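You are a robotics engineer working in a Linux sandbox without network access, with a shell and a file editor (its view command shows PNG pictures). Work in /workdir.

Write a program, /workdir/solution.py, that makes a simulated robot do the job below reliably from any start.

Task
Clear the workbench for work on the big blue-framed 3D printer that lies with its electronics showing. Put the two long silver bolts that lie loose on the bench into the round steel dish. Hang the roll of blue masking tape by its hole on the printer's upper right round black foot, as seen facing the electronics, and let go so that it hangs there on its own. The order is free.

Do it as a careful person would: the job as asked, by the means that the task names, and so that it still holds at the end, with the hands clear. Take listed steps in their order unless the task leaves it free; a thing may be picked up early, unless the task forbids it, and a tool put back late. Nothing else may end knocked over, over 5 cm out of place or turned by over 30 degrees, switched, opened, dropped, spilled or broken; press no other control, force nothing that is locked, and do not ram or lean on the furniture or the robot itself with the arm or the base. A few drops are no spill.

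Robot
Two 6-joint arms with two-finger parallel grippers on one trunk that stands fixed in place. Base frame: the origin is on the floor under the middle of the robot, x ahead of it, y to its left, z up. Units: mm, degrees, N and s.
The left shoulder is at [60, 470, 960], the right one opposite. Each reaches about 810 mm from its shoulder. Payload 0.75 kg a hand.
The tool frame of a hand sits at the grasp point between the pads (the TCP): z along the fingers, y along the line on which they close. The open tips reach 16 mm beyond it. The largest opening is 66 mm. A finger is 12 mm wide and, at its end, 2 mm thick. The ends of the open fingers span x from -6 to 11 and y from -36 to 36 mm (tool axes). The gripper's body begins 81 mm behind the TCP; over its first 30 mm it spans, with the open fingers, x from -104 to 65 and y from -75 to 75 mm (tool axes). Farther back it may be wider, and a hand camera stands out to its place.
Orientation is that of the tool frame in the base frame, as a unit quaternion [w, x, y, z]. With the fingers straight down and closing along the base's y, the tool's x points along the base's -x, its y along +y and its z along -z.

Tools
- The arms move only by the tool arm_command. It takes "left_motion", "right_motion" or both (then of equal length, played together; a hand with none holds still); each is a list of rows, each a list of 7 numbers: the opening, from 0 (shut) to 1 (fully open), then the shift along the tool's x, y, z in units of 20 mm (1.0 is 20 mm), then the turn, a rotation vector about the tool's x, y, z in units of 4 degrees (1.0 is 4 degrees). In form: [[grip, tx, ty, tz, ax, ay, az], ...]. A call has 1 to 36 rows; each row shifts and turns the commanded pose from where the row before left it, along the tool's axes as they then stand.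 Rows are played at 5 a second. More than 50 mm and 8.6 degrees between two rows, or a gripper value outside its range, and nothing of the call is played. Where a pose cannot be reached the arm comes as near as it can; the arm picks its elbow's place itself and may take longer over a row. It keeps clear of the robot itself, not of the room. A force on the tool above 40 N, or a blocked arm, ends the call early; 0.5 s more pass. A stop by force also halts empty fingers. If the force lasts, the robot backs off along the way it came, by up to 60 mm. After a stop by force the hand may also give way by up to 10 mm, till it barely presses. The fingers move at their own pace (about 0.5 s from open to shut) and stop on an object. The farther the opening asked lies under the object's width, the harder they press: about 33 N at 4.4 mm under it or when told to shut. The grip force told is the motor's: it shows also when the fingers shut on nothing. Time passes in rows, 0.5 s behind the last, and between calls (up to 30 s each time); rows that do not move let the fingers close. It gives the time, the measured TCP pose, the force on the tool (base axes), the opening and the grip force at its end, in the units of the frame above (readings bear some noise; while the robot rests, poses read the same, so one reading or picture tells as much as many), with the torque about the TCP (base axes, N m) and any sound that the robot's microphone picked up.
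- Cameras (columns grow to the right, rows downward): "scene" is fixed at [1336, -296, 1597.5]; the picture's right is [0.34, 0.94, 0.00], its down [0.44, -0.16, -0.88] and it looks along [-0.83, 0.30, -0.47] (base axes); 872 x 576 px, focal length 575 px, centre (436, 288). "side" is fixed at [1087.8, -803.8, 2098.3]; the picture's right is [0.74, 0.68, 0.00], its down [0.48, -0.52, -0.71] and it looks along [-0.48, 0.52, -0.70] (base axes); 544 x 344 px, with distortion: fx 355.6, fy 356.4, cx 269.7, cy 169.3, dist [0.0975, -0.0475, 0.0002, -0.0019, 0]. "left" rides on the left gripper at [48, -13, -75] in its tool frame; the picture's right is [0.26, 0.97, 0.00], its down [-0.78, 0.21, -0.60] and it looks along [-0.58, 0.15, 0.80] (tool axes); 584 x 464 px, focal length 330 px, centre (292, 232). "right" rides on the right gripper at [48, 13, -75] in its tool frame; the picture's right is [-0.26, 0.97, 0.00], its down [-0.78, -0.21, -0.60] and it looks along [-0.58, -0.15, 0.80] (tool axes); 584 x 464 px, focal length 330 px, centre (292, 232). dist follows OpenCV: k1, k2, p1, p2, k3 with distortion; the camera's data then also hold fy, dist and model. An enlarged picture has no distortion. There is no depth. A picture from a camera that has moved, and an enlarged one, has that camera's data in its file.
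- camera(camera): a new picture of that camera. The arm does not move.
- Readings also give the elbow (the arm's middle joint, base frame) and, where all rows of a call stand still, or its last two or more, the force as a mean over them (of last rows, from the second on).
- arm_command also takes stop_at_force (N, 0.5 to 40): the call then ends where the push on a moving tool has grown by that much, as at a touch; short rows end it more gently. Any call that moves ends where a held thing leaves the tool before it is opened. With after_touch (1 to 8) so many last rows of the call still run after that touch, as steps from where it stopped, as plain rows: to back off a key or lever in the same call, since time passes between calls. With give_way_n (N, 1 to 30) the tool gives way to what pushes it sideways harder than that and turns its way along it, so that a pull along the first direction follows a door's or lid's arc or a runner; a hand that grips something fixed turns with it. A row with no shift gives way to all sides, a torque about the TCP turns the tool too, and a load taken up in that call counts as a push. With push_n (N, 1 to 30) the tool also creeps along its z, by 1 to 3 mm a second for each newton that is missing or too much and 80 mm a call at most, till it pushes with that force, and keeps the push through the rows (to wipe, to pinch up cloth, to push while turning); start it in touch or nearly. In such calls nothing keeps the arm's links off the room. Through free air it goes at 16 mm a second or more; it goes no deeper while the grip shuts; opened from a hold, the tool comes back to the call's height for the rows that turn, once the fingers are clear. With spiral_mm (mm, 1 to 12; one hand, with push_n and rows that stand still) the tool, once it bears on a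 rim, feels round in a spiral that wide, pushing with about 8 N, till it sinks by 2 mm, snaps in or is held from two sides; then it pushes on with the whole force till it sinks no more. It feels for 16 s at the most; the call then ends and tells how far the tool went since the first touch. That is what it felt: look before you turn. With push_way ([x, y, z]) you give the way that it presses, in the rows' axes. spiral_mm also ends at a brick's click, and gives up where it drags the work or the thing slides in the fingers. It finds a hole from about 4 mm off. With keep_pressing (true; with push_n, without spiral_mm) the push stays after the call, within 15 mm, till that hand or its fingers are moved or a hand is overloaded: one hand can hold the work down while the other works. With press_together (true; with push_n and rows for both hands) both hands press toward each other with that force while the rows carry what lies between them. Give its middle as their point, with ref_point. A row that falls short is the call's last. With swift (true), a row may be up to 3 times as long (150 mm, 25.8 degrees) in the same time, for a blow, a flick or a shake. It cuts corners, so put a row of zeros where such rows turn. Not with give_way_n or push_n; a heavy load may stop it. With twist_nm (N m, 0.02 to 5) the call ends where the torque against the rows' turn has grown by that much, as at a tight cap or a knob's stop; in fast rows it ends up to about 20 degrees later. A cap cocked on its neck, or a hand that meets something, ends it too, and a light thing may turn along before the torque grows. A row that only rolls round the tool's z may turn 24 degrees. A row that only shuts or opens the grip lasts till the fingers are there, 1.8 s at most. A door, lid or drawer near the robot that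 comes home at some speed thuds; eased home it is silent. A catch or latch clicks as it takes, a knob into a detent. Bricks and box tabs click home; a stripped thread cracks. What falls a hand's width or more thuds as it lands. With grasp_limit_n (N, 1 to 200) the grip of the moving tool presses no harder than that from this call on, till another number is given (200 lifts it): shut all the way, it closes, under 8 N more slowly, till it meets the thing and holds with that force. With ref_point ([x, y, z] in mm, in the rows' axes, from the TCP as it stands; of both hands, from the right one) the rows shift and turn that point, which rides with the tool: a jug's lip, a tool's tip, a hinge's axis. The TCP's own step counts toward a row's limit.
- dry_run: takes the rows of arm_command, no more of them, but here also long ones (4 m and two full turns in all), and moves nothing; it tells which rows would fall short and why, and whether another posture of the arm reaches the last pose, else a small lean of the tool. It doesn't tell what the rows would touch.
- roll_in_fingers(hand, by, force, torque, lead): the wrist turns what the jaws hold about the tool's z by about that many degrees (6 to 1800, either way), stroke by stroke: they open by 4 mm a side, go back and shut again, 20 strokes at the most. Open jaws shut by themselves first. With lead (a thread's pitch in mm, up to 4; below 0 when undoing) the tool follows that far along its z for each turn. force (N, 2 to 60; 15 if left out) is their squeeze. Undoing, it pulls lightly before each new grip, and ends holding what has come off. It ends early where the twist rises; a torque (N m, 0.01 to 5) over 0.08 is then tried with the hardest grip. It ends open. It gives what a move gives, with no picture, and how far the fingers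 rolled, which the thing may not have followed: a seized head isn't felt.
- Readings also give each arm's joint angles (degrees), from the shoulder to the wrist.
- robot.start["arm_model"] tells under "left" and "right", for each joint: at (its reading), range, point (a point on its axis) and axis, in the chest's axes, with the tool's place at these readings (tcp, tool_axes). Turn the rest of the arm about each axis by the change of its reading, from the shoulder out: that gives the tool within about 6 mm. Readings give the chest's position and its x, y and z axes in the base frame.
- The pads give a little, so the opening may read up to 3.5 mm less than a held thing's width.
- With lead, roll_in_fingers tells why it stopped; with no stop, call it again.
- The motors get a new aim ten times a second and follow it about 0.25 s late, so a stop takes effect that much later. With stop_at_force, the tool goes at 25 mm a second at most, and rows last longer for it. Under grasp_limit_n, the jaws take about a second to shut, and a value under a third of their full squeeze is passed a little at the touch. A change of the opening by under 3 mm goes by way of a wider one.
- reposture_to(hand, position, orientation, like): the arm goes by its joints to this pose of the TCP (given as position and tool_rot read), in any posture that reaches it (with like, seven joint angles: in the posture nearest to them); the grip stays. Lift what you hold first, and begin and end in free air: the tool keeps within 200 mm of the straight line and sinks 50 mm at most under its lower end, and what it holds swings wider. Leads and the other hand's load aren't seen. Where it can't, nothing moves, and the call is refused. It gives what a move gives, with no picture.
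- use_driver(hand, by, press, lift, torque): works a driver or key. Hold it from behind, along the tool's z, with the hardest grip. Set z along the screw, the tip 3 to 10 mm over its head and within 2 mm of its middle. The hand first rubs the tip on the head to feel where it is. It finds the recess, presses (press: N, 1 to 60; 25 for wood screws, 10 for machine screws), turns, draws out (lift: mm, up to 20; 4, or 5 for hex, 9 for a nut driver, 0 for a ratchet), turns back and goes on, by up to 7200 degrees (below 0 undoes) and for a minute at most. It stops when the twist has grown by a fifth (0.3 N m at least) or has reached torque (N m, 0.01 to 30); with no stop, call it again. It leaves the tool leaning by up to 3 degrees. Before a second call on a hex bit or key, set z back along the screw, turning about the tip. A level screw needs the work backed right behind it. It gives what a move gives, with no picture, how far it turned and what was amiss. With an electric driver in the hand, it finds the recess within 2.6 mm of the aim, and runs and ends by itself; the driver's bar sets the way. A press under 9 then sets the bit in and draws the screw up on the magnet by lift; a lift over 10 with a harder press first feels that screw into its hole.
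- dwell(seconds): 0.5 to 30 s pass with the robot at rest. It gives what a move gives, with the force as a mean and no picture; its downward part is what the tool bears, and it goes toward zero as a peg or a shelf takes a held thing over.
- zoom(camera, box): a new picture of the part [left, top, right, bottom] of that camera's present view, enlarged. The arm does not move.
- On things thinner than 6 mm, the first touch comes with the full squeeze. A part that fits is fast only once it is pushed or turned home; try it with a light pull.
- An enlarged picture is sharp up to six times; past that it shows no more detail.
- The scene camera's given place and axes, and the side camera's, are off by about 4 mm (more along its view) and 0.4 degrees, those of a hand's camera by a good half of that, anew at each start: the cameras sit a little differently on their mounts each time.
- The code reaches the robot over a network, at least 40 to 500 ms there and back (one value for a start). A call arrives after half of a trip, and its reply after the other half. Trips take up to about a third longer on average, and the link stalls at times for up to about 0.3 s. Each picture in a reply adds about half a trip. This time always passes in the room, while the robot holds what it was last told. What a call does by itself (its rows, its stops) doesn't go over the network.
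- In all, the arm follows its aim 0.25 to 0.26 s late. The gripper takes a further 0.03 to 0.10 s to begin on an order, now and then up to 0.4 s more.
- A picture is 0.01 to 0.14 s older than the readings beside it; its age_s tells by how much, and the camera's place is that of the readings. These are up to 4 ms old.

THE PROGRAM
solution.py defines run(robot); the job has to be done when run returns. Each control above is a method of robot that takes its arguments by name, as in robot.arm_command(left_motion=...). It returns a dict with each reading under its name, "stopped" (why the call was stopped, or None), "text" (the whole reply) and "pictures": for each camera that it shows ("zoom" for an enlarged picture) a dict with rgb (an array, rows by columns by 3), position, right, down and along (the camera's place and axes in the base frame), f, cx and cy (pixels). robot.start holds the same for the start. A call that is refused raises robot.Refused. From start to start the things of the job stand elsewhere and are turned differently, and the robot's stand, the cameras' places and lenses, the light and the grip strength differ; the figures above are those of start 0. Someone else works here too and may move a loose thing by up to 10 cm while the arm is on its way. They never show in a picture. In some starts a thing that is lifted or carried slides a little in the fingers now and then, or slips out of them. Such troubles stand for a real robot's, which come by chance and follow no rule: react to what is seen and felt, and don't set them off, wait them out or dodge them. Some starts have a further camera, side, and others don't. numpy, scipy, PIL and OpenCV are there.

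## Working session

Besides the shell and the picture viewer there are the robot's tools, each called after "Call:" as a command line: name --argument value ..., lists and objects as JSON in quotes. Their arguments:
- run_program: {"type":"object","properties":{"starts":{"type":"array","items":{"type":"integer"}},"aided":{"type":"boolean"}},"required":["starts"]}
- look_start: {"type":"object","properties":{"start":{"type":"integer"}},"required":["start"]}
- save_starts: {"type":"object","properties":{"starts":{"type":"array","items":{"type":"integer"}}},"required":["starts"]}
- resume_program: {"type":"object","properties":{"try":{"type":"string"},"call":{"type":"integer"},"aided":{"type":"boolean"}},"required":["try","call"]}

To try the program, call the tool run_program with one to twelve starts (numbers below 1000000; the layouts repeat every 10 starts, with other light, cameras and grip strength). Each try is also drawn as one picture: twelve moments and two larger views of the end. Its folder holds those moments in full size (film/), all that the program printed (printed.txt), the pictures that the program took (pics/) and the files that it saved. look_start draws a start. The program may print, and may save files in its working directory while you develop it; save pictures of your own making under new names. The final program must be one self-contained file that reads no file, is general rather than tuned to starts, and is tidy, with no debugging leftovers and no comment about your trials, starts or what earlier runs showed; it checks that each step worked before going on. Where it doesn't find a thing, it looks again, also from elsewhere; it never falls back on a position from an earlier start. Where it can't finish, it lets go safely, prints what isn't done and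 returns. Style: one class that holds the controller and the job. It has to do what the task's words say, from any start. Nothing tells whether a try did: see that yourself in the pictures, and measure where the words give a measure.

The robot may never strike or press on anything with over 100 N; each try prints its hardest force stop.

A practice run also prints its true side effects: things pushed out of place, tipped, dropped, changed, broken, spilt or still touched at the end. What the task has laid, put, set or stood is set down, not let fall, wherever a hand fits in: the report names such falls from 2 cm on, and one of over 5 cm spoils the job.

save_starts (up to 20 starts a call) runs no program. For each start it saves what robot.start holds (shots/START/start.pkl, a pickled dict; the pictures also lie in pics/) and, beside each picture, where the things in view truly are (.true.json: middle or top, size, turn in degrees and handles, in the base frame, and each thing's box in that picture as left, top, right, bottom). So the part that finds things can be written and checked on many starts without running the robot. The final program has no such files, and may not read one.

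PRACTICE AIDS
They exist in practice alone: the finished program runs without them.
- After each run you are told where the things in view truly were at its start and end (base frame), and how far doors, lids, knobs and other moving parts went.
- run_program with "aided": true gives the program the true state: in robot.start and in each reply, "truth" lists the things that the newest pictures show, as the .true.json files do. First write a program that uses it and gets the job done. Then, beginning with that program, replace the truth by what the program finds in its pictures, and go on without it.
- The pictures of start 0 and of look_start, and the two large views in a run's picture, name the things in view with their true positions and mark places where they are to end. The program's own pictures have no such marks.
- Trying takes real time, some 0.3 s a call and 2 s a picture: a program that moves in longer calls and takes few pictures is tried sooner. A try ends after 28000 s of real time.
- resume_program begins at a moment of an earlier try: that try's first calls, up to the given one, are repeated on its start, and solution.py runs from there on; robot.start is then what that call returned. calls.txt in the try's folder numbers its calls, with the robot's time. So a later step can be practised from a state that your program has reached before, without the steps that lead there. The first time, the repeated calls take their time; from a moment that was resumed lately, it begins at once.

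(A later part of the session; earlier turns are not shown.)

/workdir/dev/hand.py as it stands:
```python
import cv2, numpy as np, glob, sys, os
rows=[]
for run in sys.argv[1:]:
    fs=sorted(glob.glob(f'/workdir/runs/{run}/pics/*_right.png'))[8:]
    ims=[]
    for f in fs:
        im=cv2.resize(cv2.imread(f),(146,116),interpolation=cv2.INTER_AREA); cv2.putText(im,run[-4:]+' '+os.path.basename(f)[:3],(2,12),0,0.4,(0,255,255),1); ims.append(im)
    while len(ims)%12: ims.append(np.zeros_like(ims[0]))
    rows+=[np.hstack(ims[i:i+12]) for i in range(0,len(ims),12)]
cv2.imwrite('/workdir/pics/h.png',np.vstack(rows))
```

View /workdir/pics/h.png

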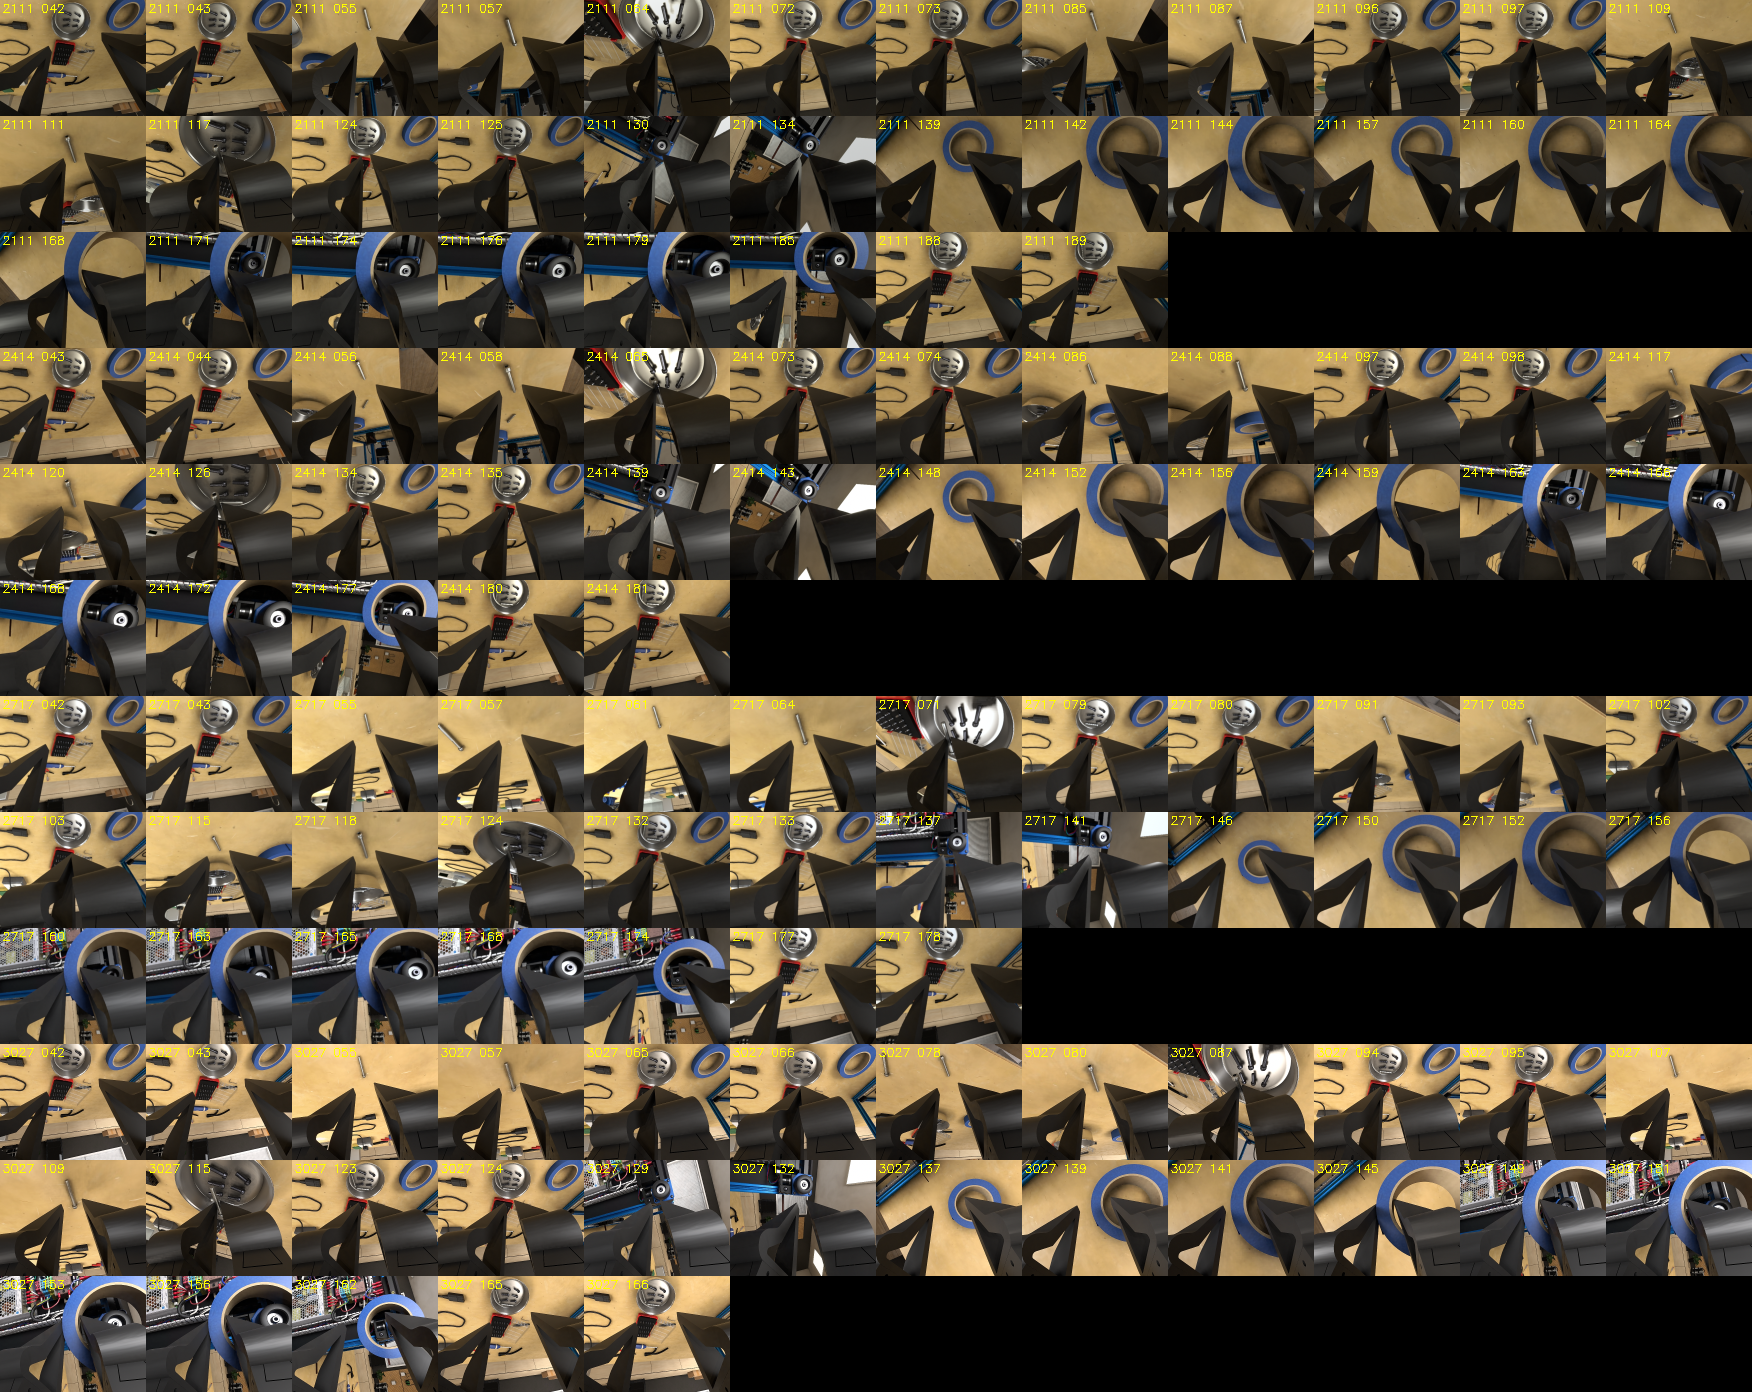

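Call:
run_program --starts '[41230,52341,63452,74563,85674,96785,107896,218907,329018,430129,541237,652345]'

```text
start 41230: the program ran to its end; ended at 287 s after 138 calls; force stops 0; side effects: none; picture: runs/020_start41230/film.png
truly, at the start (base frame, mm): 40 mm M5 bolt middle [569.0, -456.0, 849.0], turned 25.0 degrees; bolt dish middle [610.0, -280.0, 866.0], turned -90.0 degrees; 40 mm M5 bolt middle [384.0, -249.0, 849.0], turned 63.0 degrees; masking tape middle [570.0, -100.0, 857.0], turned -90.0 degrees; jumper bag middle [393.0, 683.0, 848.0], turned -90.0 degrees; hex driver middle [527.0, 692.0, 856.0], turned 10.0 degrees; precision screwdriver middle [471.0, 635.0, 853.0], turned -39.0 degrees; belt end middle [519.0, 585.0, 909.0], turned to 0.0 degrees (shut 0.0, open 85.0); hex driver middle [652.0, 725.0, 855.0], turned -4.0 degrees
truly, at the end (base frame, mm): 40 mm M5 bolt middle [648.0, -279.0, 862.0], turned 88.0 degrees; bolt dish middle [609.0, -280.0, 866.0], turned -90.0 degrees; 40 mm M5 bolt middle [615.0, -316.0, 863.0], turned 9.0 degrees; masking tape middle [285.0, 92.0, 1261.0], turned -96.0 degrees; jumper bag middle [393.0, 683.0, 848.0], turned -90.0 degrees; hex driver middle [527.0, 692.0, 856.0], turned 10.0 degrees; precision screwdriver middle [471.0, 635.0, 853.0], turned -39.0 degrees; belt end middle [519.0, 585.0, 909.0], turned to 0.0 degrees (shut 0.0, open 85.0); hex driver middle [652.0, 725.0, 855.0], turned -4.0 degrees
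truly, parts that move: belt end turns from 0 (shut) to 85 (open) degrees: 0 at the start, 0 to 0 on the way, 0 at the end; belt end turns from 0 (shut) to 85 (open) degrees: -0 at the start, -0 to -0 on the way, -0 at the end; belt end turns from 0 (shut) to 85 (open) degrees: -0 at the start, -0 to -0 on the way, -0 at the end; bit case lid turns from 0 (shut) to 163 (open) degrees: 163 at the start, 163 to 163 on the way, 163 at the end; tweezers leg turns from 0 (shut) to 4 (open) degrees: -0 at the start, -0 to -0 on the way, -0 at the end; belt end turns from 0 (shut) to 85 (open) degrees: 0 at the start, 0 to 0 on the way, 0 at the end; upper right motor pulley turns from 0 (shut) to 360 (open) degrees: -0 at the start, -0 to -0 on the way, 0 at the end; printer power switch turns from -11 (shut) to 11 (open) degrees: -11 at the start, -11 to -11 on the way, -11 at the end
Done: both bolts lie in the dish and the tape hangs on the foot.

start 52341: the program ran to its end; ended at 258 s after 138 calls; force stops 0; side effects: none; picture: runs/020_start52341/film.png
truly, at the start (base frame, mm): 40 mm M5 bolt middle [456.0, -329.0, 849.0], turned 104.0 degrees; bolt dish middle [610.0, -230.0, 866.0], turned -90.0 degrees; 40 mm M5 bolt middle [443.0, -224.0, 849.0], turned -67.0 degrees; masking tape middle [570.0, -50.0, 857.0], turned -90.0 degrees; belt end middle [519.0, 626.0, 1266.0], turned to 0.0 degrees (shut 0.0, open 85.0); jumper bag middle [393.0, 733.0, 848.0], turned -90.0 degrees; belt end middle [519.0, 635.0, 909.0], turned to 0.0 degrees (shut 0.0, open 85.0); precision screwdriver middle [471.0, 685.0, 853.0], turned -39.0 degrees; hex driver middle [527.0, 742.0, 856.0], turned 10.0 degrees; hex driver middle [652.0, 775.0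, 855.0], turned -4.0 degrees; 3D printer middle [531.0, 350.0, 1066.0], turned -90.0 degrees
truly, at the end (base frame, mm): 40 mm M5 bolt middle [608.0, -269.0, 863.0], turned -1.0 degrees; bolt dish middle [610.0, -230.0, 866.0], turned -90.0 degrees; 40 mm M5 bolt middle [644.0, -234.0, 863.0], turned -88.0 degrees; masking tape middle [286.0, 142.0, 1261.0], turned -91.0 degrees; belt end middle [519.0, 626.0, 1266.0], turned to 0.0 degrees (shut 0.0, open 85.0); jumper bag middle [393.0, 733.0, 848.0], turned -90.0 degrees; belt end middle [519.0, 635.0, 909.0], turned to 0.0 degrees (shut 0.0, open 85.0); precision screwdriver middle [471.0, 685.0, 853.0], turned -39.0 degrees; hex driver middle [527.0, 742.0, 856.0], turned 10.0 degrees; hex driver middle [652.0, 775.0, 855.0], turned -4.0 degrees; 3D printer middle [531.0, 350.0, 1066.0], turned -90.0 degrees
truly, parts that move: belt end turns from 0 (shut) to 85 (open) degrees: 0 at the start, 0 to 0 on the way, 0 at the end; belt end turns from 0 (shut) to 85 (open) degrees: 0 at the start, 0 to 0 on the way, 0 at the end; belt end turns from 0 (shut) to 85 (open) degrees: -0 at the start, -0 to -0 on the way, -0 at the end; belt end turns from 0 (shut) to 85 (open) degrees: 0 at the start, 0 to 0 on the way, 0 at the end; belt end turns from 0 (shut) to 85 (open) degrees: -0 at the start, -0 to -0 on the way, -0 at the end; upper right motor pulley turns from 0 (shut) to 360 (open) degrees: -0 at the start, -0 to -0 on the way, -0 at the end; printer power switch turns from -11 (shut) to 11 (open) degrees: -11 at the start, -11 to -11 on the way, -11 at the end; tweezers leg turns from 0 (shut) to 4 (open) degrees: -0 at the start, -0 to -0 on the way, -0 at the end
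Done: both bolts lie in the dish and the tape hangs on the foot.

start 63452: the program ran to its end; ended at 222 s after 123 calls; force stops 0; side effects: none; picture: runs/020_start63452/film.png
truly, at the start (base frame, mm): 40 mm M5 bolt middle [579.0, -413.0, 849.0], turned -117.0 degrees; bolt dish middle [610.0, -280.0, 866.0], turned -90.0 degrees; 40 mm M5 bolt middle [385.0, -239.0, 849.0], turned 175.0 degrees; masking tape middle [570.0, -100.0, 857.0], turned -90.0 degrees; jumper bag middle [393.0, 683.0, 848.0], turned -90.0 degrees; hex driver middle [527.0, 692.0, 856.0], turned 10.0 degrees; precision screwdriver middle [471.0, 635.0, 853.0], turned -39.0 degrees; belt end middle [519.0, 585.0, 909.0], turned to 0.0 degrees (shut 0.0, open 85.0); hex driver middle [652.0, 725.0, 855.0], turned -4.0 degrees
truly, at the end (base frame, mm): 40 mm M5 bolt middle [645.0, -283.0, 863.0], turned -89.0 degrees; bolt dish middle [610.0, -280.0, 866.0], turned -90.0 degrees; 40 mm M5 bolt middle [613.0, -315.0, 862.0], turned -171.0 degrees; masking tape middle [285.0, 92.0, 1261.0], turned -95.0 degrees; jumper bag middle [393.0, 683.0, 848.0], turned -90.0 degrees; hex driver middle [527.0, 692.0, 856.0], turned 10.0 degrees; precision screwdriver middle [471.0, 635.0, 853.0], turned -39.0 degrees; belt end middle [519.0, 585.0, 909.0], turned to 0.0 degrees (shut 0.0, open 85.0); hex driver middle [652.0, 725.0, 855.0], turned -4.0 degrees
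truly, parts that move: belt end turns from 0 (shut) to 85 (open) degrees: 0 at the start, 0 to 0 on the way, 0 at the end; tweezers leg turns from 0 (shut) to 4 (open) degrees: -0 at the start, -0 to -0 on the way, -0 at the end; bit case lid turns from 0 (shut) to 163 (open) degrees: 163 at the start, 163 to 163 on the way, 163 at the end; belt end turns from 0 (shut) to 85 (open) degrees: -0 at the start, -0 to -0 on the way, -0 at the end; belt end turns from 0 (shut) to 85 (open) degrees: -0 at the start, -0 to -0 on the way, -0 at the end; belt end turns from 0 (shut) to 85 (open) degrees: 0 at the start, 0 to 0 on the way, 0 at the end; upper right motor pulley turns from 0 (shut) to 360 (open) degrees: -0 at the start, -0 to -0 on the way, -0 at the end; printer power switch turns from -11 (shut) to 11 (open) degrees: -11 at the start, -11 to -11 on the way, -11 at the end
Done: both bolts lie in the dish and the tape hangs on the foot.

start 74563: the program ran to its end; ended at 283 s after 123 calls; force stops 0; side effects: none; picture: runs/020_start74563/film.png
truly, at the start (base frame, mm): 40 mm M5 bolt middle [539.0, -350.0, 849.0], turned 150.0 degrees; bolt dish middle [610.0, -230.0, 866.0], turned -90.0 degrees; 40 mm M5 bolt middle [401.0, -176.0, 849.0], turned -49.0 degrees; masking tape middle [570.0, -50.0, 857.0], turned -90.0 degrees; jumper bag middle [393.0, 733.0, 848.0], turned -90.0 degrees; belt end middle [519.0, 635.0, 909.0], turned to 0.0 degrees (shut 0.0, open 85.0); precision screwdriver middle [471.0, 685.0, 853.0], turned -39.0 degrees; hex driver middle [527.0, 742.0, 856.0], turned 10.0 degrees; hex driver middle [652.0, 775.0, 855.0], turned -4.0 degrees
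truly, at the end (base frame, mm): 40 mm M5 bolt middle [606.0, -266.0, 862.0], turned 180.0 degrees; bolt dish middle [610.0, -230.0, 866.0], turned -89.0 degrees; 40 mm M5 bolt middle [649.0, -231.0, 862.0], turned 89.0 degrees; masking tape middle [287.0, 141.0, 1262.0], turned -96.0 degrees; jumper bag middle [393.0, 733.0, 848.0], turned -90.0 degrees; belt end middle [519.0, 635.0, 909.0], turned to 0.0 degrees (shut 0.0, open 85.0); precision screwdriver middle [471.0, 685.0, 853.0], turned -39.0 degrees; hex driver middle [527.0, 742.0, 856.0], turned 10.0 degrees; hex driver middle [652.0, 775.0, 855.0], turned -4.0 degrees
truly, parts that move: belt end turns from 0 (shut) to 85 (open) degrees: 0 at the start, 0 to 0 on the way, 0 at the end; belt end turns from 0 (shut) to 85 (open) degrees: -0 at the start, -0 to -0 on the way, -0 at the end; belt end turns from 0 (shut) to 85 (open) degrees: 0 at the start, 0 to 0 on the way, 0 at the end; belt end turns from 0 (shut) to 85 (open) degrees: -0 at the start, -0 to -0 on the way, -0 at the end; tweezers leg turns from 0 (shut) to 4 (open) degrees: -0 at the start, -0 to -0 on the way, -0 at the end; upper right motor pulley turns from 0 (shut) to 360 (open) degrees: -0 at the start, -0 to -0 on the way, -0 at the end; printer power switch turns from -11 (shut) to 11 (open) degrees: -11 at the start, -11 to -11 on the way, -11 at the end; bit case lid turns from 0 (shut) to 163 (open) degrees: 163 at the start, 163 to 163 on the way, 163 at the end
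Done: both bolts lie in the dish and the tape hangs on the foot.

start 85674: the program ran to its end; ended at 234 s after 124 calls; force stops 0; side effects: none; picture: runs/020_start85674/film.png
truly, at the start (base frame, mm): 40 mm M5 bolt middle [420.0, -283.0, 849.0], turned 86.0 degrees; bolt dish middle [610.0, -230.0, 866.0], turned -90.0 degrees; 40 mm M5 bolt middle [458.0, -166.0, 849.0], turned -132.0 degrees; masking tape middle [570.0, -50.0, 857.0], turned -90.0 degrees; rubber foot middle [288.0, 558.0, 1281.0], turned -90.0 degrees; jumper bag middle [393.0, 733.0, 848.0], turned -90.0 degrees; belt end middle [519.0, 635.0, 909.0], turned to 0.0 degrees (shut 0.0, open 85.0); precision screwdriver middle [471.0, 685.0, 853.0], turned -39.0 degrees; hex driver middle [527.0, 742.0, 856.0], turned 10.0 degrees; hex driver middle [652.0, 775.0, 855.0], turned -4.0 degrees
truly, at the end (base frame, mm): 40 mm M5 bolt middle [643.0, -231.0, 863.0], turned 90.0 degrees; bolt dish middle [608.0, -232.0, 866.0], turned -90.0 degrees; 40 mm M5 bolt middle [606.0, -272.0, 863.0], turned 178.0 degrees; masking tape middle [286.0, 142.0, 1262.0], turned -93.0 degrees; rubber foot middle [288.0, 558.0, 1281.0], turned -90.0 degrees; jumper bag middle [393.0, 733.0, 848.0], turned -90.0 degrees; belt end middle [519.0, 635.0, 909.0], turned to 0.0 degrees (shut 0.0, open 85.0); precision screwdriver middle [471.0, 685.0, 853.0], turned -39.0 degrees; hex driver middle [527.0, 742.0, 856.0], turned 10.0 degrees; hex driver middle [652.0, 775.0, 855.0], turned -4.0 degrees
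truly, parts that move: belt end turns from 0 (shut) to 85 (open) degrees: 0 at the start, 0 to 0 on the way, 0 at the end; belt end turns from 0 (shut) to 85 (open) degrees: 0 at the start, 0 to 0 on the way, 0 at the end; belt end turns from 0 (shut) to 85 (open) degrees: 0 at the start, 0 to 0 on the way, 0 at the end; tweezers leg turns from 0 (shut) to 4 (open) degrees: -0 at the start, -0 to -0 on the way, -0 at the end; belt end turns from 0 (shut) to 85 (open) degrees: -0 at the start, -0 to -0 on the way, -0 at the end; belt end turns from 0 (shut) to 85 (open) degrees: -0 at the start, -0 to -0 on the way, -0 at the end; printer power switch turns from -11 (shut) to 11 (open) degrees: -11 at the start, -11 to -11 on the way, -11 at the end; upper right motor pulley turns from 0 (shut) to 360 (open) degrees: -0 at the start, -0 to -0 on the way, 0 at the end
Done: both bolts lie in the dish and the tape hangs on the foot.

start 96785: the program ran to its end; ended at 228 s after 123 calls; force stops 0; side effects: none; picture: runs/020_start96785/film.png
truly, at the start (base frame, mm): 40 mm M5 bolt middle [475.0, -329.0, 849.0], turned 76.0 degrees; bolt dish middle [660.0, -280.0, 866.0], turned -90.0 degrees; 40 mm M5 bolt middle [480.0, -294.0, 849.0], turned -140.0 degrees; masking tape middle [620.0, -100.0, 857.0], turned -90.0 degrees; belt end middle [571.0, 585.0, 909.0], turned to 0.0 degrees (shut 0.0, open 85.0); precision screwdriver middle [521.0, 635.0, 853.0], turned -39.0 degrees; jumper bag middle [443.0, 683.0, 848.0], turned -90.0 degrees; hex driver middle [577.0, 692.0, 856.0], turned 10.0 degrees; rubber foot middle [339.0, 509.0, 868.0], turned -90.0 degrees; belt end middle [571.0, 576.0, 1266.0], turned to 0.0 degrees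 (shut 0.0, open 85.0); terminal cover middle [386.0, 379.0, 1156.0], turned -90.0 degrees; stepper driver middle [385.0, 346.0, 1046.0], turned -90.0 degrees; stepper driver middle [385.0, 346.0, 1062.0], turned -90.0 degrees; hex driver middle [702.0, 725.0, 855.0], turned -4.0 degrees; stepper driver middle [385.0, 346.0, 1077.0], turned -90.0 degrees; stepper driver middle [385.0, 346.0, 1092.0], turned -90.0 degrees
truly, at the end (base frame, mm): 40 mm M5 bolt middle [659.0, -315.0, 862.0], turned -1.0 degrees; bolt dish middle [660.0, -280.0, 866.0], turned -90.0 degrees; 40 mm M5 bolt middle [698.0, -286.0, 863.0], turned -94.0 degrees; masking tape middle [337.0, 93.0, 1261.0], turned -97.0 degrees; belt end middle [571.0, 585.0, 909.0], turned to 0.0 degrees (shut 0.0, open 85.0); precision screwdriver middle [521.0, 635.0, 853.0], turned -39.0 degrees; jumper bag middle [443.0, 683.0, 848.0], turned -90.0 degrees; hex driver middle [577.0, 692.0, 856.0], turned 10.0 degrees; rubber foot middle [339.0, 509.0, 868.0], turned -90.0 degrees; belt end middle [571.0, 576.0, 1266.0], turned to 0.0 degrees (shut 0.0, open 85.0); terminal cover middle [386.0, 379.0, 1156.0], turned -90.0 degrees; stepper driver middle [385.0, 346.0, 1046.0], turned -90.0 degrees; stepper driver middle [385.0, 346.0, 1062.0], turned -90.0 degrees; hex driver middle [702.0, 725.0, 855.0], turned -4.0 degrees; stepper driver middle [385.0, 346.0, 1077.0], turned -90.0 degrees; stepper driver middle [385.0, 346.0, 1092.0], turned -90.0 degrees
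truly, parts that move: belt end turns from 0 (shut) to 85 (open) degrees: 0 at the start, 0 to 0 on the way, 0 at the end; belt end turns from 0 (shut) to 85 (open) degrees: 0 at the start, 0 to 0 on the way, 0 at the end; belt end turns from 0 (shut) to 85 (open) degrees: -0 at the start, -0 to -0 on the way, -0 at the end; belt end turns from 0 (shut) to 85 (open) degrees: 0 at the start, 0 to 0 on the way, 0 at the end; belt end turns from 0 (shut) to 85 (open) degrees: -0 at the start, -0 to -0 on the way, -0 at the end; printer power switch turns from -11 (shut) to 11 (open) degrees: -11 at the start, -11 to -11 on the way, -11 at the end; upper right motor pulley turns from 0 (shut) to 360 (open) degrees: -0 at the start, -0 to -0 on the way, -0 at the end
Done: both bolts lie in the dish and the tape hangs on the foot.

start 107896: the program ran to its end; ended at 286 s after 123 calls; force stops 0; side effects: none; picture: runs/020_start107896/film.png
truly, at the start (base frame, mm): 40 mm M5 bolt middle [514.0, -337.0, 849.0], turned -112.0 degrees; bolt dish middle [610.0, -230.0, 866.0], turned -90.0 degrees; 40 mm M5 bolt middle [368.0, -238.0, 849.0], turned 3.0 degrees; masking tape middle [570.0, -50.0, 857.0], turned -90.0 degrees; rubber foot middle [288.0, 558.0, 1281.0], turned -90.0 degrees; jumper bag middle [393.0, 733.0, 848.0], turned -90.0 degrees; belt end middle [519.0, 635.0, 909.0], turned to 0.0 degrees (shut 0.0, open 85.0); precision screwdriver middle [471.0, 685.0, 853.0], turned -39.0 degrees; hex driver middle [527.0, 742.0, 856.0], turned 10.0 degrees; rubber foot middle [288.0, 558.0, 868.0], turned -90.0 degrees; hex driver middle [652.0, 775.0, 855.0], turned -4.0 degrees
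truly, at the end (base frame, mm): 40 mm M5 bolt middle [644.0, -235.0, 862.0], turned -87.0 degrees; bolt dish middle [610.0, -231.0, 866.0], turned -90.0 degrees; 40 mm M5 bolt middle [611.0, -270.0, 863.0], turned 1.0 degrees; masking tape middle [286.0, 142.0, 1262.0], turned -94.0 degrees; rubber foot middle [288.0, 558.0, 1281.0], turned -90.0 degrees; jumper bag middle [393.0, 733.0, 848.0], turned -90.0 degrees; belt end middle [519.0, 635.0, 909.0], turned to 0.0 degrees (shut 0.0, open 85.0); precision screwdriver middle [471.0, 685.0, 853.0], turned -39.0 degrees; hex driver middle [527.0, 742.0, 856.0], turned 10.0 degrees; rubber foot middle [288.0, 558.0, 868.0], turned -90.0 degrees; hex driver middle [652.0, 775.0, 855.0], turned -4.0 degrees
truly, parts that move: belt end turns from 0 (shut) to 85 (open) degrees: 0 at the start, 0 to 0 on the way, 0 at the end; tweezers leg turns from 0 (shut) to 4 (open) degrees: -0 at the start, -0 to -0 on the way, -0 at the end; bit case lid turns from 0 (shut) to 163 (open) degrees: 163 at the start, 163 to 163 on the way, 163 at the end; belt end turns from 0 (shut) to 85 (open) degrees: -0 at the start, -0 to -0 on the way, -0 at the end; belt end turns from 0 (shut) to 85 (open) degrees: 0 at the start, 0 to 0 on the way, 0 at the end; lower right motor pulley turns from 0 (shut) to 360 (open) degrees: -0 at the start, -0 to -0 on the way, -0 at the end; belt end turns from 0 (shut) to 85 (open) degrees: -0 at the start, -0 to -0 on the way, -0 at the end; printer power switch turns from -11 (shut) to 11 (open) degrees: -11 at the start, -11 to -11 on the way, -11 at the end
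Done: both bolts lie in the dish and the tape hangs on the foot.

start 218907: the program ran to its end; ended at 252 s after 121 calls; force stops 0; side effects: none; picture: runs/020_start218907/film.png
truly, at the start (base frame, mm): 40 mm M5 bolt middle [487.0, -319.0, 849.0], turned 179.0 degrees; bolt dish middle [660.0, -180.0, 866.0], turned -90.0 degrees; 40 mm M5 bolt middle [450.0, -211.0, 849.0], turned 40.0 degrees; masking tape middle [620.0, 0.0, 857.0], turned -90.0 degrees; rubber foot middle [338.0, 608.0, 1281.0], turned -90.0 degrees; belt end middle [569.0, 676.0, 1266.0], turned to 0.0 degrees (shut 0.0, open 85.0); jumper bag middle [443.0, 783.0, 848.0], turned -90.0 degrees; belt end middle [569.0, 685.0, 909.0], turned to 0.0 degrees (shut 0.0, open 85.0); precision screwdriver middle [521.0, 735.0, 853.0], turned -39.0 degrees; rubber foot middle [338.0, 608.0, 868.0], turned -90.0 degrees; stepper driver middle [384.0, 446.0, 1139.0], turned -90.0 degrees; stepper driver middle [384.0, 446.0, 1123.0], turned -90.0 degrees; hex driver middle [577.0, 792.0, 856.0], turned 10.0 degrees; stepper driver middle [384.0, 446.0, 1108.0], turned -90.0 degrees; stepper driver middle [384.0, 446.0, 1092.0], turned -90.0 degrees; stepper driver middle [384.0, 446.0, 1077.0], turned -90.0 degrees
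truly, at the end (base frame, mm): 40 mm M5 bolt middle [696.0, -184.0, 863.0], turned -89.0 degrees; bolt dish middle [659.0, -180.0, 866.0], turned -90.0 degrees; 40 mm M5 bolt middle [666.0, -218.0, 863.0], turned 13.0 degrees; masking tape middle [336.0, 192.0, 1261.0], turned -90.0 degrees; rubber foot middle [338.0, 608.0, 1281.0], turned -90.0 degrees; belt end middle [569.0, 676.0, 1266.0], turned to 0.0 degrees (shut 0.0, open 85.0); jumper bag middle [443.0, 783.0, 848.0], turned -90.0 degrees; belt end middle [569.0, 685.0, 909.0], turned to 0.0 degrees (shut 0.0, open 85.0); precision screwdriver middle [521.0, 735.0, 853.0], turned -39.0 degrees; rubber foot middle [338.0, 608.0, 868.0], turned -90.0 degrees; stepper driver middle [384.0, 446.0, 1139.0], turned -90.0 degrees; stepper driver middle [384.0, 446.0, 1123.0], turned -90.0 degrees; hex driver middle [577.0, 792.0, 856.0], turned 10.0 degrees; stepper driver middle [384.0, 446.0, 1108.0], turned -90.0 degrees; stepper driver middle [384.0, 446.0, 1092.0], turned -90.0 degrees; stepper driver middle [384.0, 446.0, 1077.0], turned -90.0 degrees
truly, parts that move: belt end turns from 0 (shut) to 85 (open) degrees: 0 at the start, 0 to 0 on the way, 0 at the end; belt end turns from 0 (shut) to 85 (open) degrees: 0 at the start, 0 to 0 on the way, 0 at the end; belt end turns from 0 (shut) to 85 (open) degrees: -0 at the start, -0 to -0 on the way, -0 at the end; belt end turns from 0 (shut) to 85 (open) degrees: 0 at the start, 0 to 0 on the way, 0 at the end; belt end turns from 0 (shut) to 85 (open) degrees: -0 at the start, -0 to -0 on the way, -0 at the end; printer power switch turns from -11 (shut) to 11 (open) degrees: -11 at the start, -11 to -11 on the way, -11 at the end; upper right motor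 pulley turns from 0 (shut) to 360 (open) degrees: -0 at the start, -0 to -0 on the way, -0 at the end; tweezers leg turns from 0 (shut) to 4 (open) degrees: -0 at the start, -0 to -0 on the way, -0 at the end
Done: both bolts lie in the dish and the tape hangs on the foot.

start 329018: the program ran to its end; ended at 293 s after 123 calls; force stops 1, the hardest at 40 N; side effects: none; picture: runs/020_start329018/film.png
truly, at the start (base frame, mm): 40 mm M5 bolt middle [490.0, -424.0, 849.0], turned -52.0 degrees; bolt dish middle [610.0, -230.0, 866.0], turned -90.0 degrees; 40 mm M5 bolt middle [407.0, -138.0, 849.0], turned 116.0 degrees; masking tape middle [570.0, -50.0, 857.0], turned -90.0 degrees; rubber foot middle [288.0, 558.0, 1281.0], turned -90.0 degrees; jumper bag middle [393.0, 733.0, 848.0], turned -90.0 degrees; belt end middle [519.0, 635.0, 909.0], turned to 0.0 degrees (shut 0.0, open 85.0); precision screwdriver middle [471.0, 685.0, 853.0], turned -39.0 degrees; hex driver middle [527.0, 742.0, 856.0], turned 10.0 degrees; hex driver middle [652.0, 775.0, 855.0], turned -4.0 degrees
truly, at the end (base frame, mm): 40 mm M5 bolt middle [645.0, -226.0, 863.0], turned 90.0 degrees; bolt dish middle [610.0, -230.0, 866.0], turned -90.0 degrees; 40 mm M5 bolt middle [615.0, -267.0, 863.0], turned 10.0 degrees; masking tape middle [287.0, 141.0, 1262.0], turned -94.0 degrees; rubber foot middle [288.0, 558.0, 1281.0], turned -90.0 degrees; jumper bag middle [393.0, 733.0, 848.0], turned -90.0 degrees; belt end middle [519.0, 635.0, 909.0], turned to 0.0 degrees (shut 0.0, open 85.0); precision screwdriver middle [471.0, 685.0, 853.0], turned -39.0 degrees; hex driver middle [527.0, 742.0, 856.0], turned 10.0 degrees; hex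 driver middle [652.0, 775.0, 855.0], turned -4.0 degrees
truly, parts that move: belt end turns from 0 (shut) to 85 (open) degrees: 0 at the start, 0 to 0 on the way, 0 at the end; belt end turns from 0 (shut) to 85 (open) degrees: -0 at the start, -0 to -0 on the way, -0 at the end; belt end turns from 0 (shut) to 85 (open) degrees: 0 at the start, 0 to 0 on the way, 0 at the end; belt end turns from 0 (shut) to 85 (open) degrees: -0 at the start, -0 to -0 on the way, -0 at the end; tweezers leg turns from 0 (shut) to 4 (open) degrees: -0 at the start, -0 to -0 on the way, -0 at the end; upper right motor pulley turns from 0 (shut) to 360 (open) degrees: -0 at the start, -0 to -0 on the way, -0 at the end; printer power switch turns from -11 (shut) to 11 (open) degrees: -11 at the start, -11 to -11 on the way, -11 at the end; bit case lid turns from 0 (shut) to 163 (open) degrees: 163 at the start, 163 to 163 on the way, 163 at the end
Done: both bolts lie in the dish and the tape hangs on the foot.

start 430129: the program ran to its end; ended at 243 s after 123 calls; force stops 0; side effects: none; picture: runs/020_start430129/film.png
truly, at the start (base frame, mm): 40 mm M5 bolt middle [544.0, -355.0, 849.0], turned 175.0 degrees; bolt dish middle [610.0, -230.0, 866.0], turned -90.0 degrees; 40 mm M5 bolt middle [517.0, -309.0, 849.0], turned 65.0 degrees; masking tape middle [570.0, -50.0, 857.0], turned -90.0 degrees; belt end middle [519.0, 626.0, 1266.0], turned to 0.0 degrees (shut 0.0, open 85.0); rubber foot middle [288.0, 558.0, 1281.0], turned -90.0 degrees; jumper bag middle [393.0, 733.0, 848.0], turned -90.0 degrees; precision screwdriver middle [471.0, 685.0, 853.0], turned -39.0 degrees; hex driver middle [527.0, 742.0, 856.0], turned 10.0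 degrees; hex driver middle [652.0, 775.0, 855.0], turned -4.0 degrees
truly, at the end (base frame, mm): 40 mm M5 bolt middle [649.0, -233.0, 863.0], turned -90.0 degrees; bolt dish middle [611.0, -231.0, 866.0], turned -90.0 degrees; 40 mm M5 bolt middle [610.0, -270.0, 863.0], turned -3.0 degrees; masking tape middle [287.0, 141.0, 1261.0], turned -93.0 degrees; belt end middle [519.0, 626.0, 1266.0], turned to 0.0 degrees (shut 0.0, open 85.0); rubber foot middle [288.0, 558.0, 1281.0], turned -90.0 degrees; jumper bag middle [393.0, 733.0, 848.0], turned -90.0 degrees; precision screwdriver middle [471.0, 685.0, 853.0], turned -39.0 degrees; hex driver middle [527.0, 742.0, 856.0], turned 10.0 degrees; hex driver middle [652.0, 775.0, 855.0], turned -4.0 degrees
truly, parts that move: belt end turns from 0 (shut) to 85 (open) degrees: 0 at the start, 0 to 0 on the way, 0 at the end; belt end turns from 0 (shut) to 85 (open) degrees: -0 at the start, -0 to -0 on the way, -0 at the end; belt end turns from 0 (shut) to 85 (open) degrees: 0 at the start, 0 to 0 on the way, 0 at the end; belt end turns from 0 (shut) to 85 (open) degrees: -0 at the start, -0 to -0 on the way, -0 at the end; tweezers leg turns from 0 (shut) to 4 (open) degrees: -0 at the start, -0 to -0 on the way, -0 at the end; printer power switch turns from -11 (shut) to 11 (open) degrees: -11 at the start, -11 to -11 on the way, -11 at the end; upper right motor pulley turns from 0 (shut) to 360 (open) degrees: -0 at the start, -0 to -0 on the way, -0 at the end
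Done: both bolts lie in the dish and the tape hangs on the foot.

start 541237: the program ran to its end; ended at 252 s after 141 calls; force stops 0; side effects: none; picture: runs/020_start541237/film.png
truly, at the start (base frame, mm): 40 mm M5 bolt middle [487.0, -319.0, 849.0], turned 179.0 degrees; bolt dish middle [660.0, -180.0, 866.0], turned -90.0 degrees; 40 mm M5 bolt middle [450.0, -211.0, 849.0], turned 40.0 degrees; masking tape middle [620.0, 0.0, 857.0], turned -90.0 degrees; rubber foot middle [338.0, 608.0, 1281.0], turned -90.0 degrees; jumper bag middle [443.0, 783.0, 848.0], turned -90.0 degrees; belt end middle [569.0, 685.0, 909.0], turned to 0.0 degrees (shut 0.0, open 85.0); precision screwdriver middle [521.0, 735.0, 853.0], turned -39.0 degrees; hex driver middle [577.0, 792.0, 856.0], turned 10.0 degrees; 3D printer middle [581.0, 400.0, 1066.0], turned -90.0 degrees; hex driver middle [702.0, 825.0, 855.0], turned -4.0 degrees
truly, at the end (base frame, mm): 40 mm M5 bolt middle [670.0, -218.0, 862.0], turned -158.0 degrees; bolt dish middle [660.0, -181.0, 866.0], turned -90.0 degrees; 40 mm M5 bolt middle [696.0, -180.0, 863.0], turned 89.0 degrees; masking tape middle [337.0, 191.0, 1261.0], turned -93.0 degrees; rubber foot middle [338.0, 608.0, 1281.0], turned -90.0 degrees; jumper bag middle [443.0, 783.0, 848.0], turned -90.0 degrees; belt end middle [569.0, 685.0, 909.0], turned to 0.0 degrees (shut 0.0, open 85.0); precision screwdriver middle [521.0, 735.0, 853.0], turned -39.0 degrees; hex driver middle [577.0, 792.0, 856.0], turned 10.0 degrees; 3D printer middle [581.0, 400.0, 1066.0], turned -90.0 degrees; hex driver middle [702.0, 825.0, 855.0], turned -4.0 degrees
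truly, parts that move: belt end turns from 0 (shut) to 85 (open) degrees: 0 at the start, 0 to 0 on the way, 0 at the end; belt end turns from 0 (shut) to 85 (open) degrees: -0 at the start, -0 to -0 on the way, -0 at the end; belt end turns from 0 (shut) to 85 (open) degrees: 0 at the start, 0 to 0 on the way, 0 at the end; belt end turns from 0 (shut) to 85 (open) degrees: -0 at the start, -0 to -0 on the way, -0 at the end; upper right motor pulley turns from 0 (shut) to 360 (open) degrees: -0 at the start, -0 to -0 on the way, -0 at the end; tweezers leg turns from 0 (shut) to 4 (open) degrees: -0 at the start, -0 to -0 on the way, -0 at the end; bit case lid turns from 0 (shut) to 163 (open) degrees: 163 at the start, 163 to 163 on the way, 163 at the end
Interrupted: stopped in row 4 (right hand): the held thing left the tool; the commanded pose is now the measured one
Done: both bolts lie in the dish and the tape hangs on the foot.

start 652345: the program ran to its end; ended at 244 s after 127 calls; force stops 1, the hardest at 40 N; side effects: none; picture: runs/020_start652345/film.png
truly, at the start (base frame, mm): 40 mm M5 bolt middle [475.0, -329.0, 849.0], turned 76.0 degrees; bolt dish middle [660.0, -280.0, 866.0], turned -90.0 degrees; 40 mm M5 bolt middle [480.0, -294.0, 849.0], turned -140.0 degrees; masking tape middle [620.0, -100.0, 857.0], turned -90.0 degrees; belt end middle [571.0, 585.0, 909.0], turned to 0.0 degrees (shut 0.0, open 85.0); precision screwdriver middle [521.0, 635.0, 853.0], turned -39.0 degrees; jumper bag middle [443.0, 683.0, 848.0], turned -90.0 degrees; hex driver middle [577.0, 692.0, 856.0], turned 10.0 degrees; rubber foot middle [339.0, 509.0, 868.0], turned -90.0 degrees; lower left motor pulley middle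 [378.0, 461.0, 854.0], turned to -0.0 degrees (shut 0.0, open 360.0); terminal cover middle [386.0, 379.0, 1156.0], turned -90.0 degrees; stepper driver middle [385.0, 346.0, 1046.0], turned -90.0 degrees; stepper driver middle [385.0, 346.0, 1062.0], turned -90.0 degrees; hex driver middle [702.0, 725.0, 855.0], turned -4.0 degrees; stepper driver middle [385.0, 346.0, 1077.0], turned -90.0 degrees; stepper driver middle [385.0, 346.0, 1092.0], turned -90.0 degrees
truly, at the end (base frame, mm): 40 mm M5 bolt middle [665.0, -313.0, 863.0], turned 10.0 degrees; bolt dish middle [660.0, -280.0, 866.0], turned -90.0 degrees; 40 mm M5 bolt middle [696.0, -281.0, 862.0], turned -89.0 degrees; masking tape middle [337.0, 94.0, 1261.0], turned -98.0 degrees; belt end middle [571.0, 585.0, 909.0], turned to 0.0 degrees (shut 0.0, open 85.0); precision screwdriver middle [521.0, 635.0, 853.0], turned -39.0 degrees; jumper bag middle [443.0, 683.0, 848.0], turned -90.0 degrees; hex driver middle [577.0, 692.0, 856.0], turned 10.0 degrees; rubber foot middle [339.0, 509.0, 868.0], turned -90.0 degrees; lower left motor pulley middle [378.0, 461.0, 854.0], turned to 0.0 degrees (shut 0.0, open 360.0); terminal cover middle [386.0, 379.0, 1156.0], turned -90.0 degrees; stepper driver middle [385.0, 346.0, 1046.0], turned -90.0 degrees; stepper driver middle [385.0, 346.0, 1062.0], turned -90.0 degrees; hex driver middle [702.0, 725.0, 855.0], turned -4.0 degrees; stepper driver middle [385.0, 346.0, 1077.0], turned -90.0 degrees; stepper driver middle [385.0, 346.0, 1092.0], turned -90.0 degrees
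truly, parts that move: belt end turns from 0 (shut) to 85 (open) degrees: 0 at the start, 0 to 0 on the way, 0 at the end; lower left motor pulley turns from 0 (shut) to 360 (open) degrees: -0 at the start, -0 to -0 on the way, 0 at the end; belt end turns from 0 (shut) to 85 (open) degrees: 0 at the start, 0 to 0 on the way, 0 at the end; belt end turns from 0 (shut) to 85 (open) degrees: 0 at the start, 0 to 0 on the way, 0 at the end; belt end turns from 0 (shut) to 85 (open) degrees: -0 at the start, -0 to -0 on the way, -0 at the end; belt end turns from 0 (shut) to 85 (open) degrees: -0 at the start, -0 to -0 on the way, -0 at the end; tweezers leg turns from 0 (shut) to 4 (open) degrees: -0 at the start, -0 to -0 on the way, -0 at the end; printer power switch turns from -11 (shut) to 11 (open) degrees: -11 at the start, -11 to -11 on the way, -11 at the end
Done: both bolts lie in the dish and the tape hangs on the foot.
```

```bash
cd /workdir/runs; python3 ../dev/hand.py 020_start541237 020_start41230 020_start52341 019_start2010; python3 - <<'PY'
import cv2, numpy as np, glob
runs=sorted(glob.glob('019_*')+glob.glob('020_*'))
def t(p,l):
    im=cv2.resize(cv2.imread(p),(200,160),interpolation=cv2.INTER_AREA); cv2.putText(im,l,(3,14),0,0.5,(0,255,255),1); return im
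ims=[np.hstack([t(sorted(glob.glob(r+'/pics/*_zoom.png'))[-1],r[9:]),t(sorted(glob.glob(r+'/pics/*_right.png'))[-3],'')]) for r in runs]
cv2.imwrite('/workdir/pics/v2.png',np.vstack([np.hstack(ims[i:i+4]) for i in range(0,len(ims),4)]))
PY
cd /workdir; cmp solution.py runs/020_start652345/solution.py && cmp solution.py runs/018_start1000/solution.py && echo same-as-tried
grep -n -i 'dbg\|note(\|open(\|truth\|pickle\|imwrite\|trial\|start [0-9]\|sleep' solution.py; grep -n '#' solution.py; grep -c '^class ' solution.py; tail -5 solution.py; grep -c 'held thing left' runs/0{18,19,20}_*/printed.txt | grep -v ':0'
```

```text
same-as-tried
18:# The bench and the things, in mm
28:# The hand, in tool axes
533:    # Arm
655:    # Cameras
683:    # Calibration
737:    # Getting about
771:    # Finding things
849:    # Tape
1044:    # Bolts
1187:    # The job
1
            print("Done: both bolts lie in the dish and the tape hangs on the foot.")


def run(robot):
    Job(robot).work()
runs/018_start1001/printed.txt:1
runs/018_start1006/printed.txt:1
runs/019_start2111/printed.txt:2
runs/019_start2414/printed.txt:1
runs/019_start2717/printed.txt:1
runs/019_start3027/printed.txt:1
runs/020_start541237/printed.txt:1
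```

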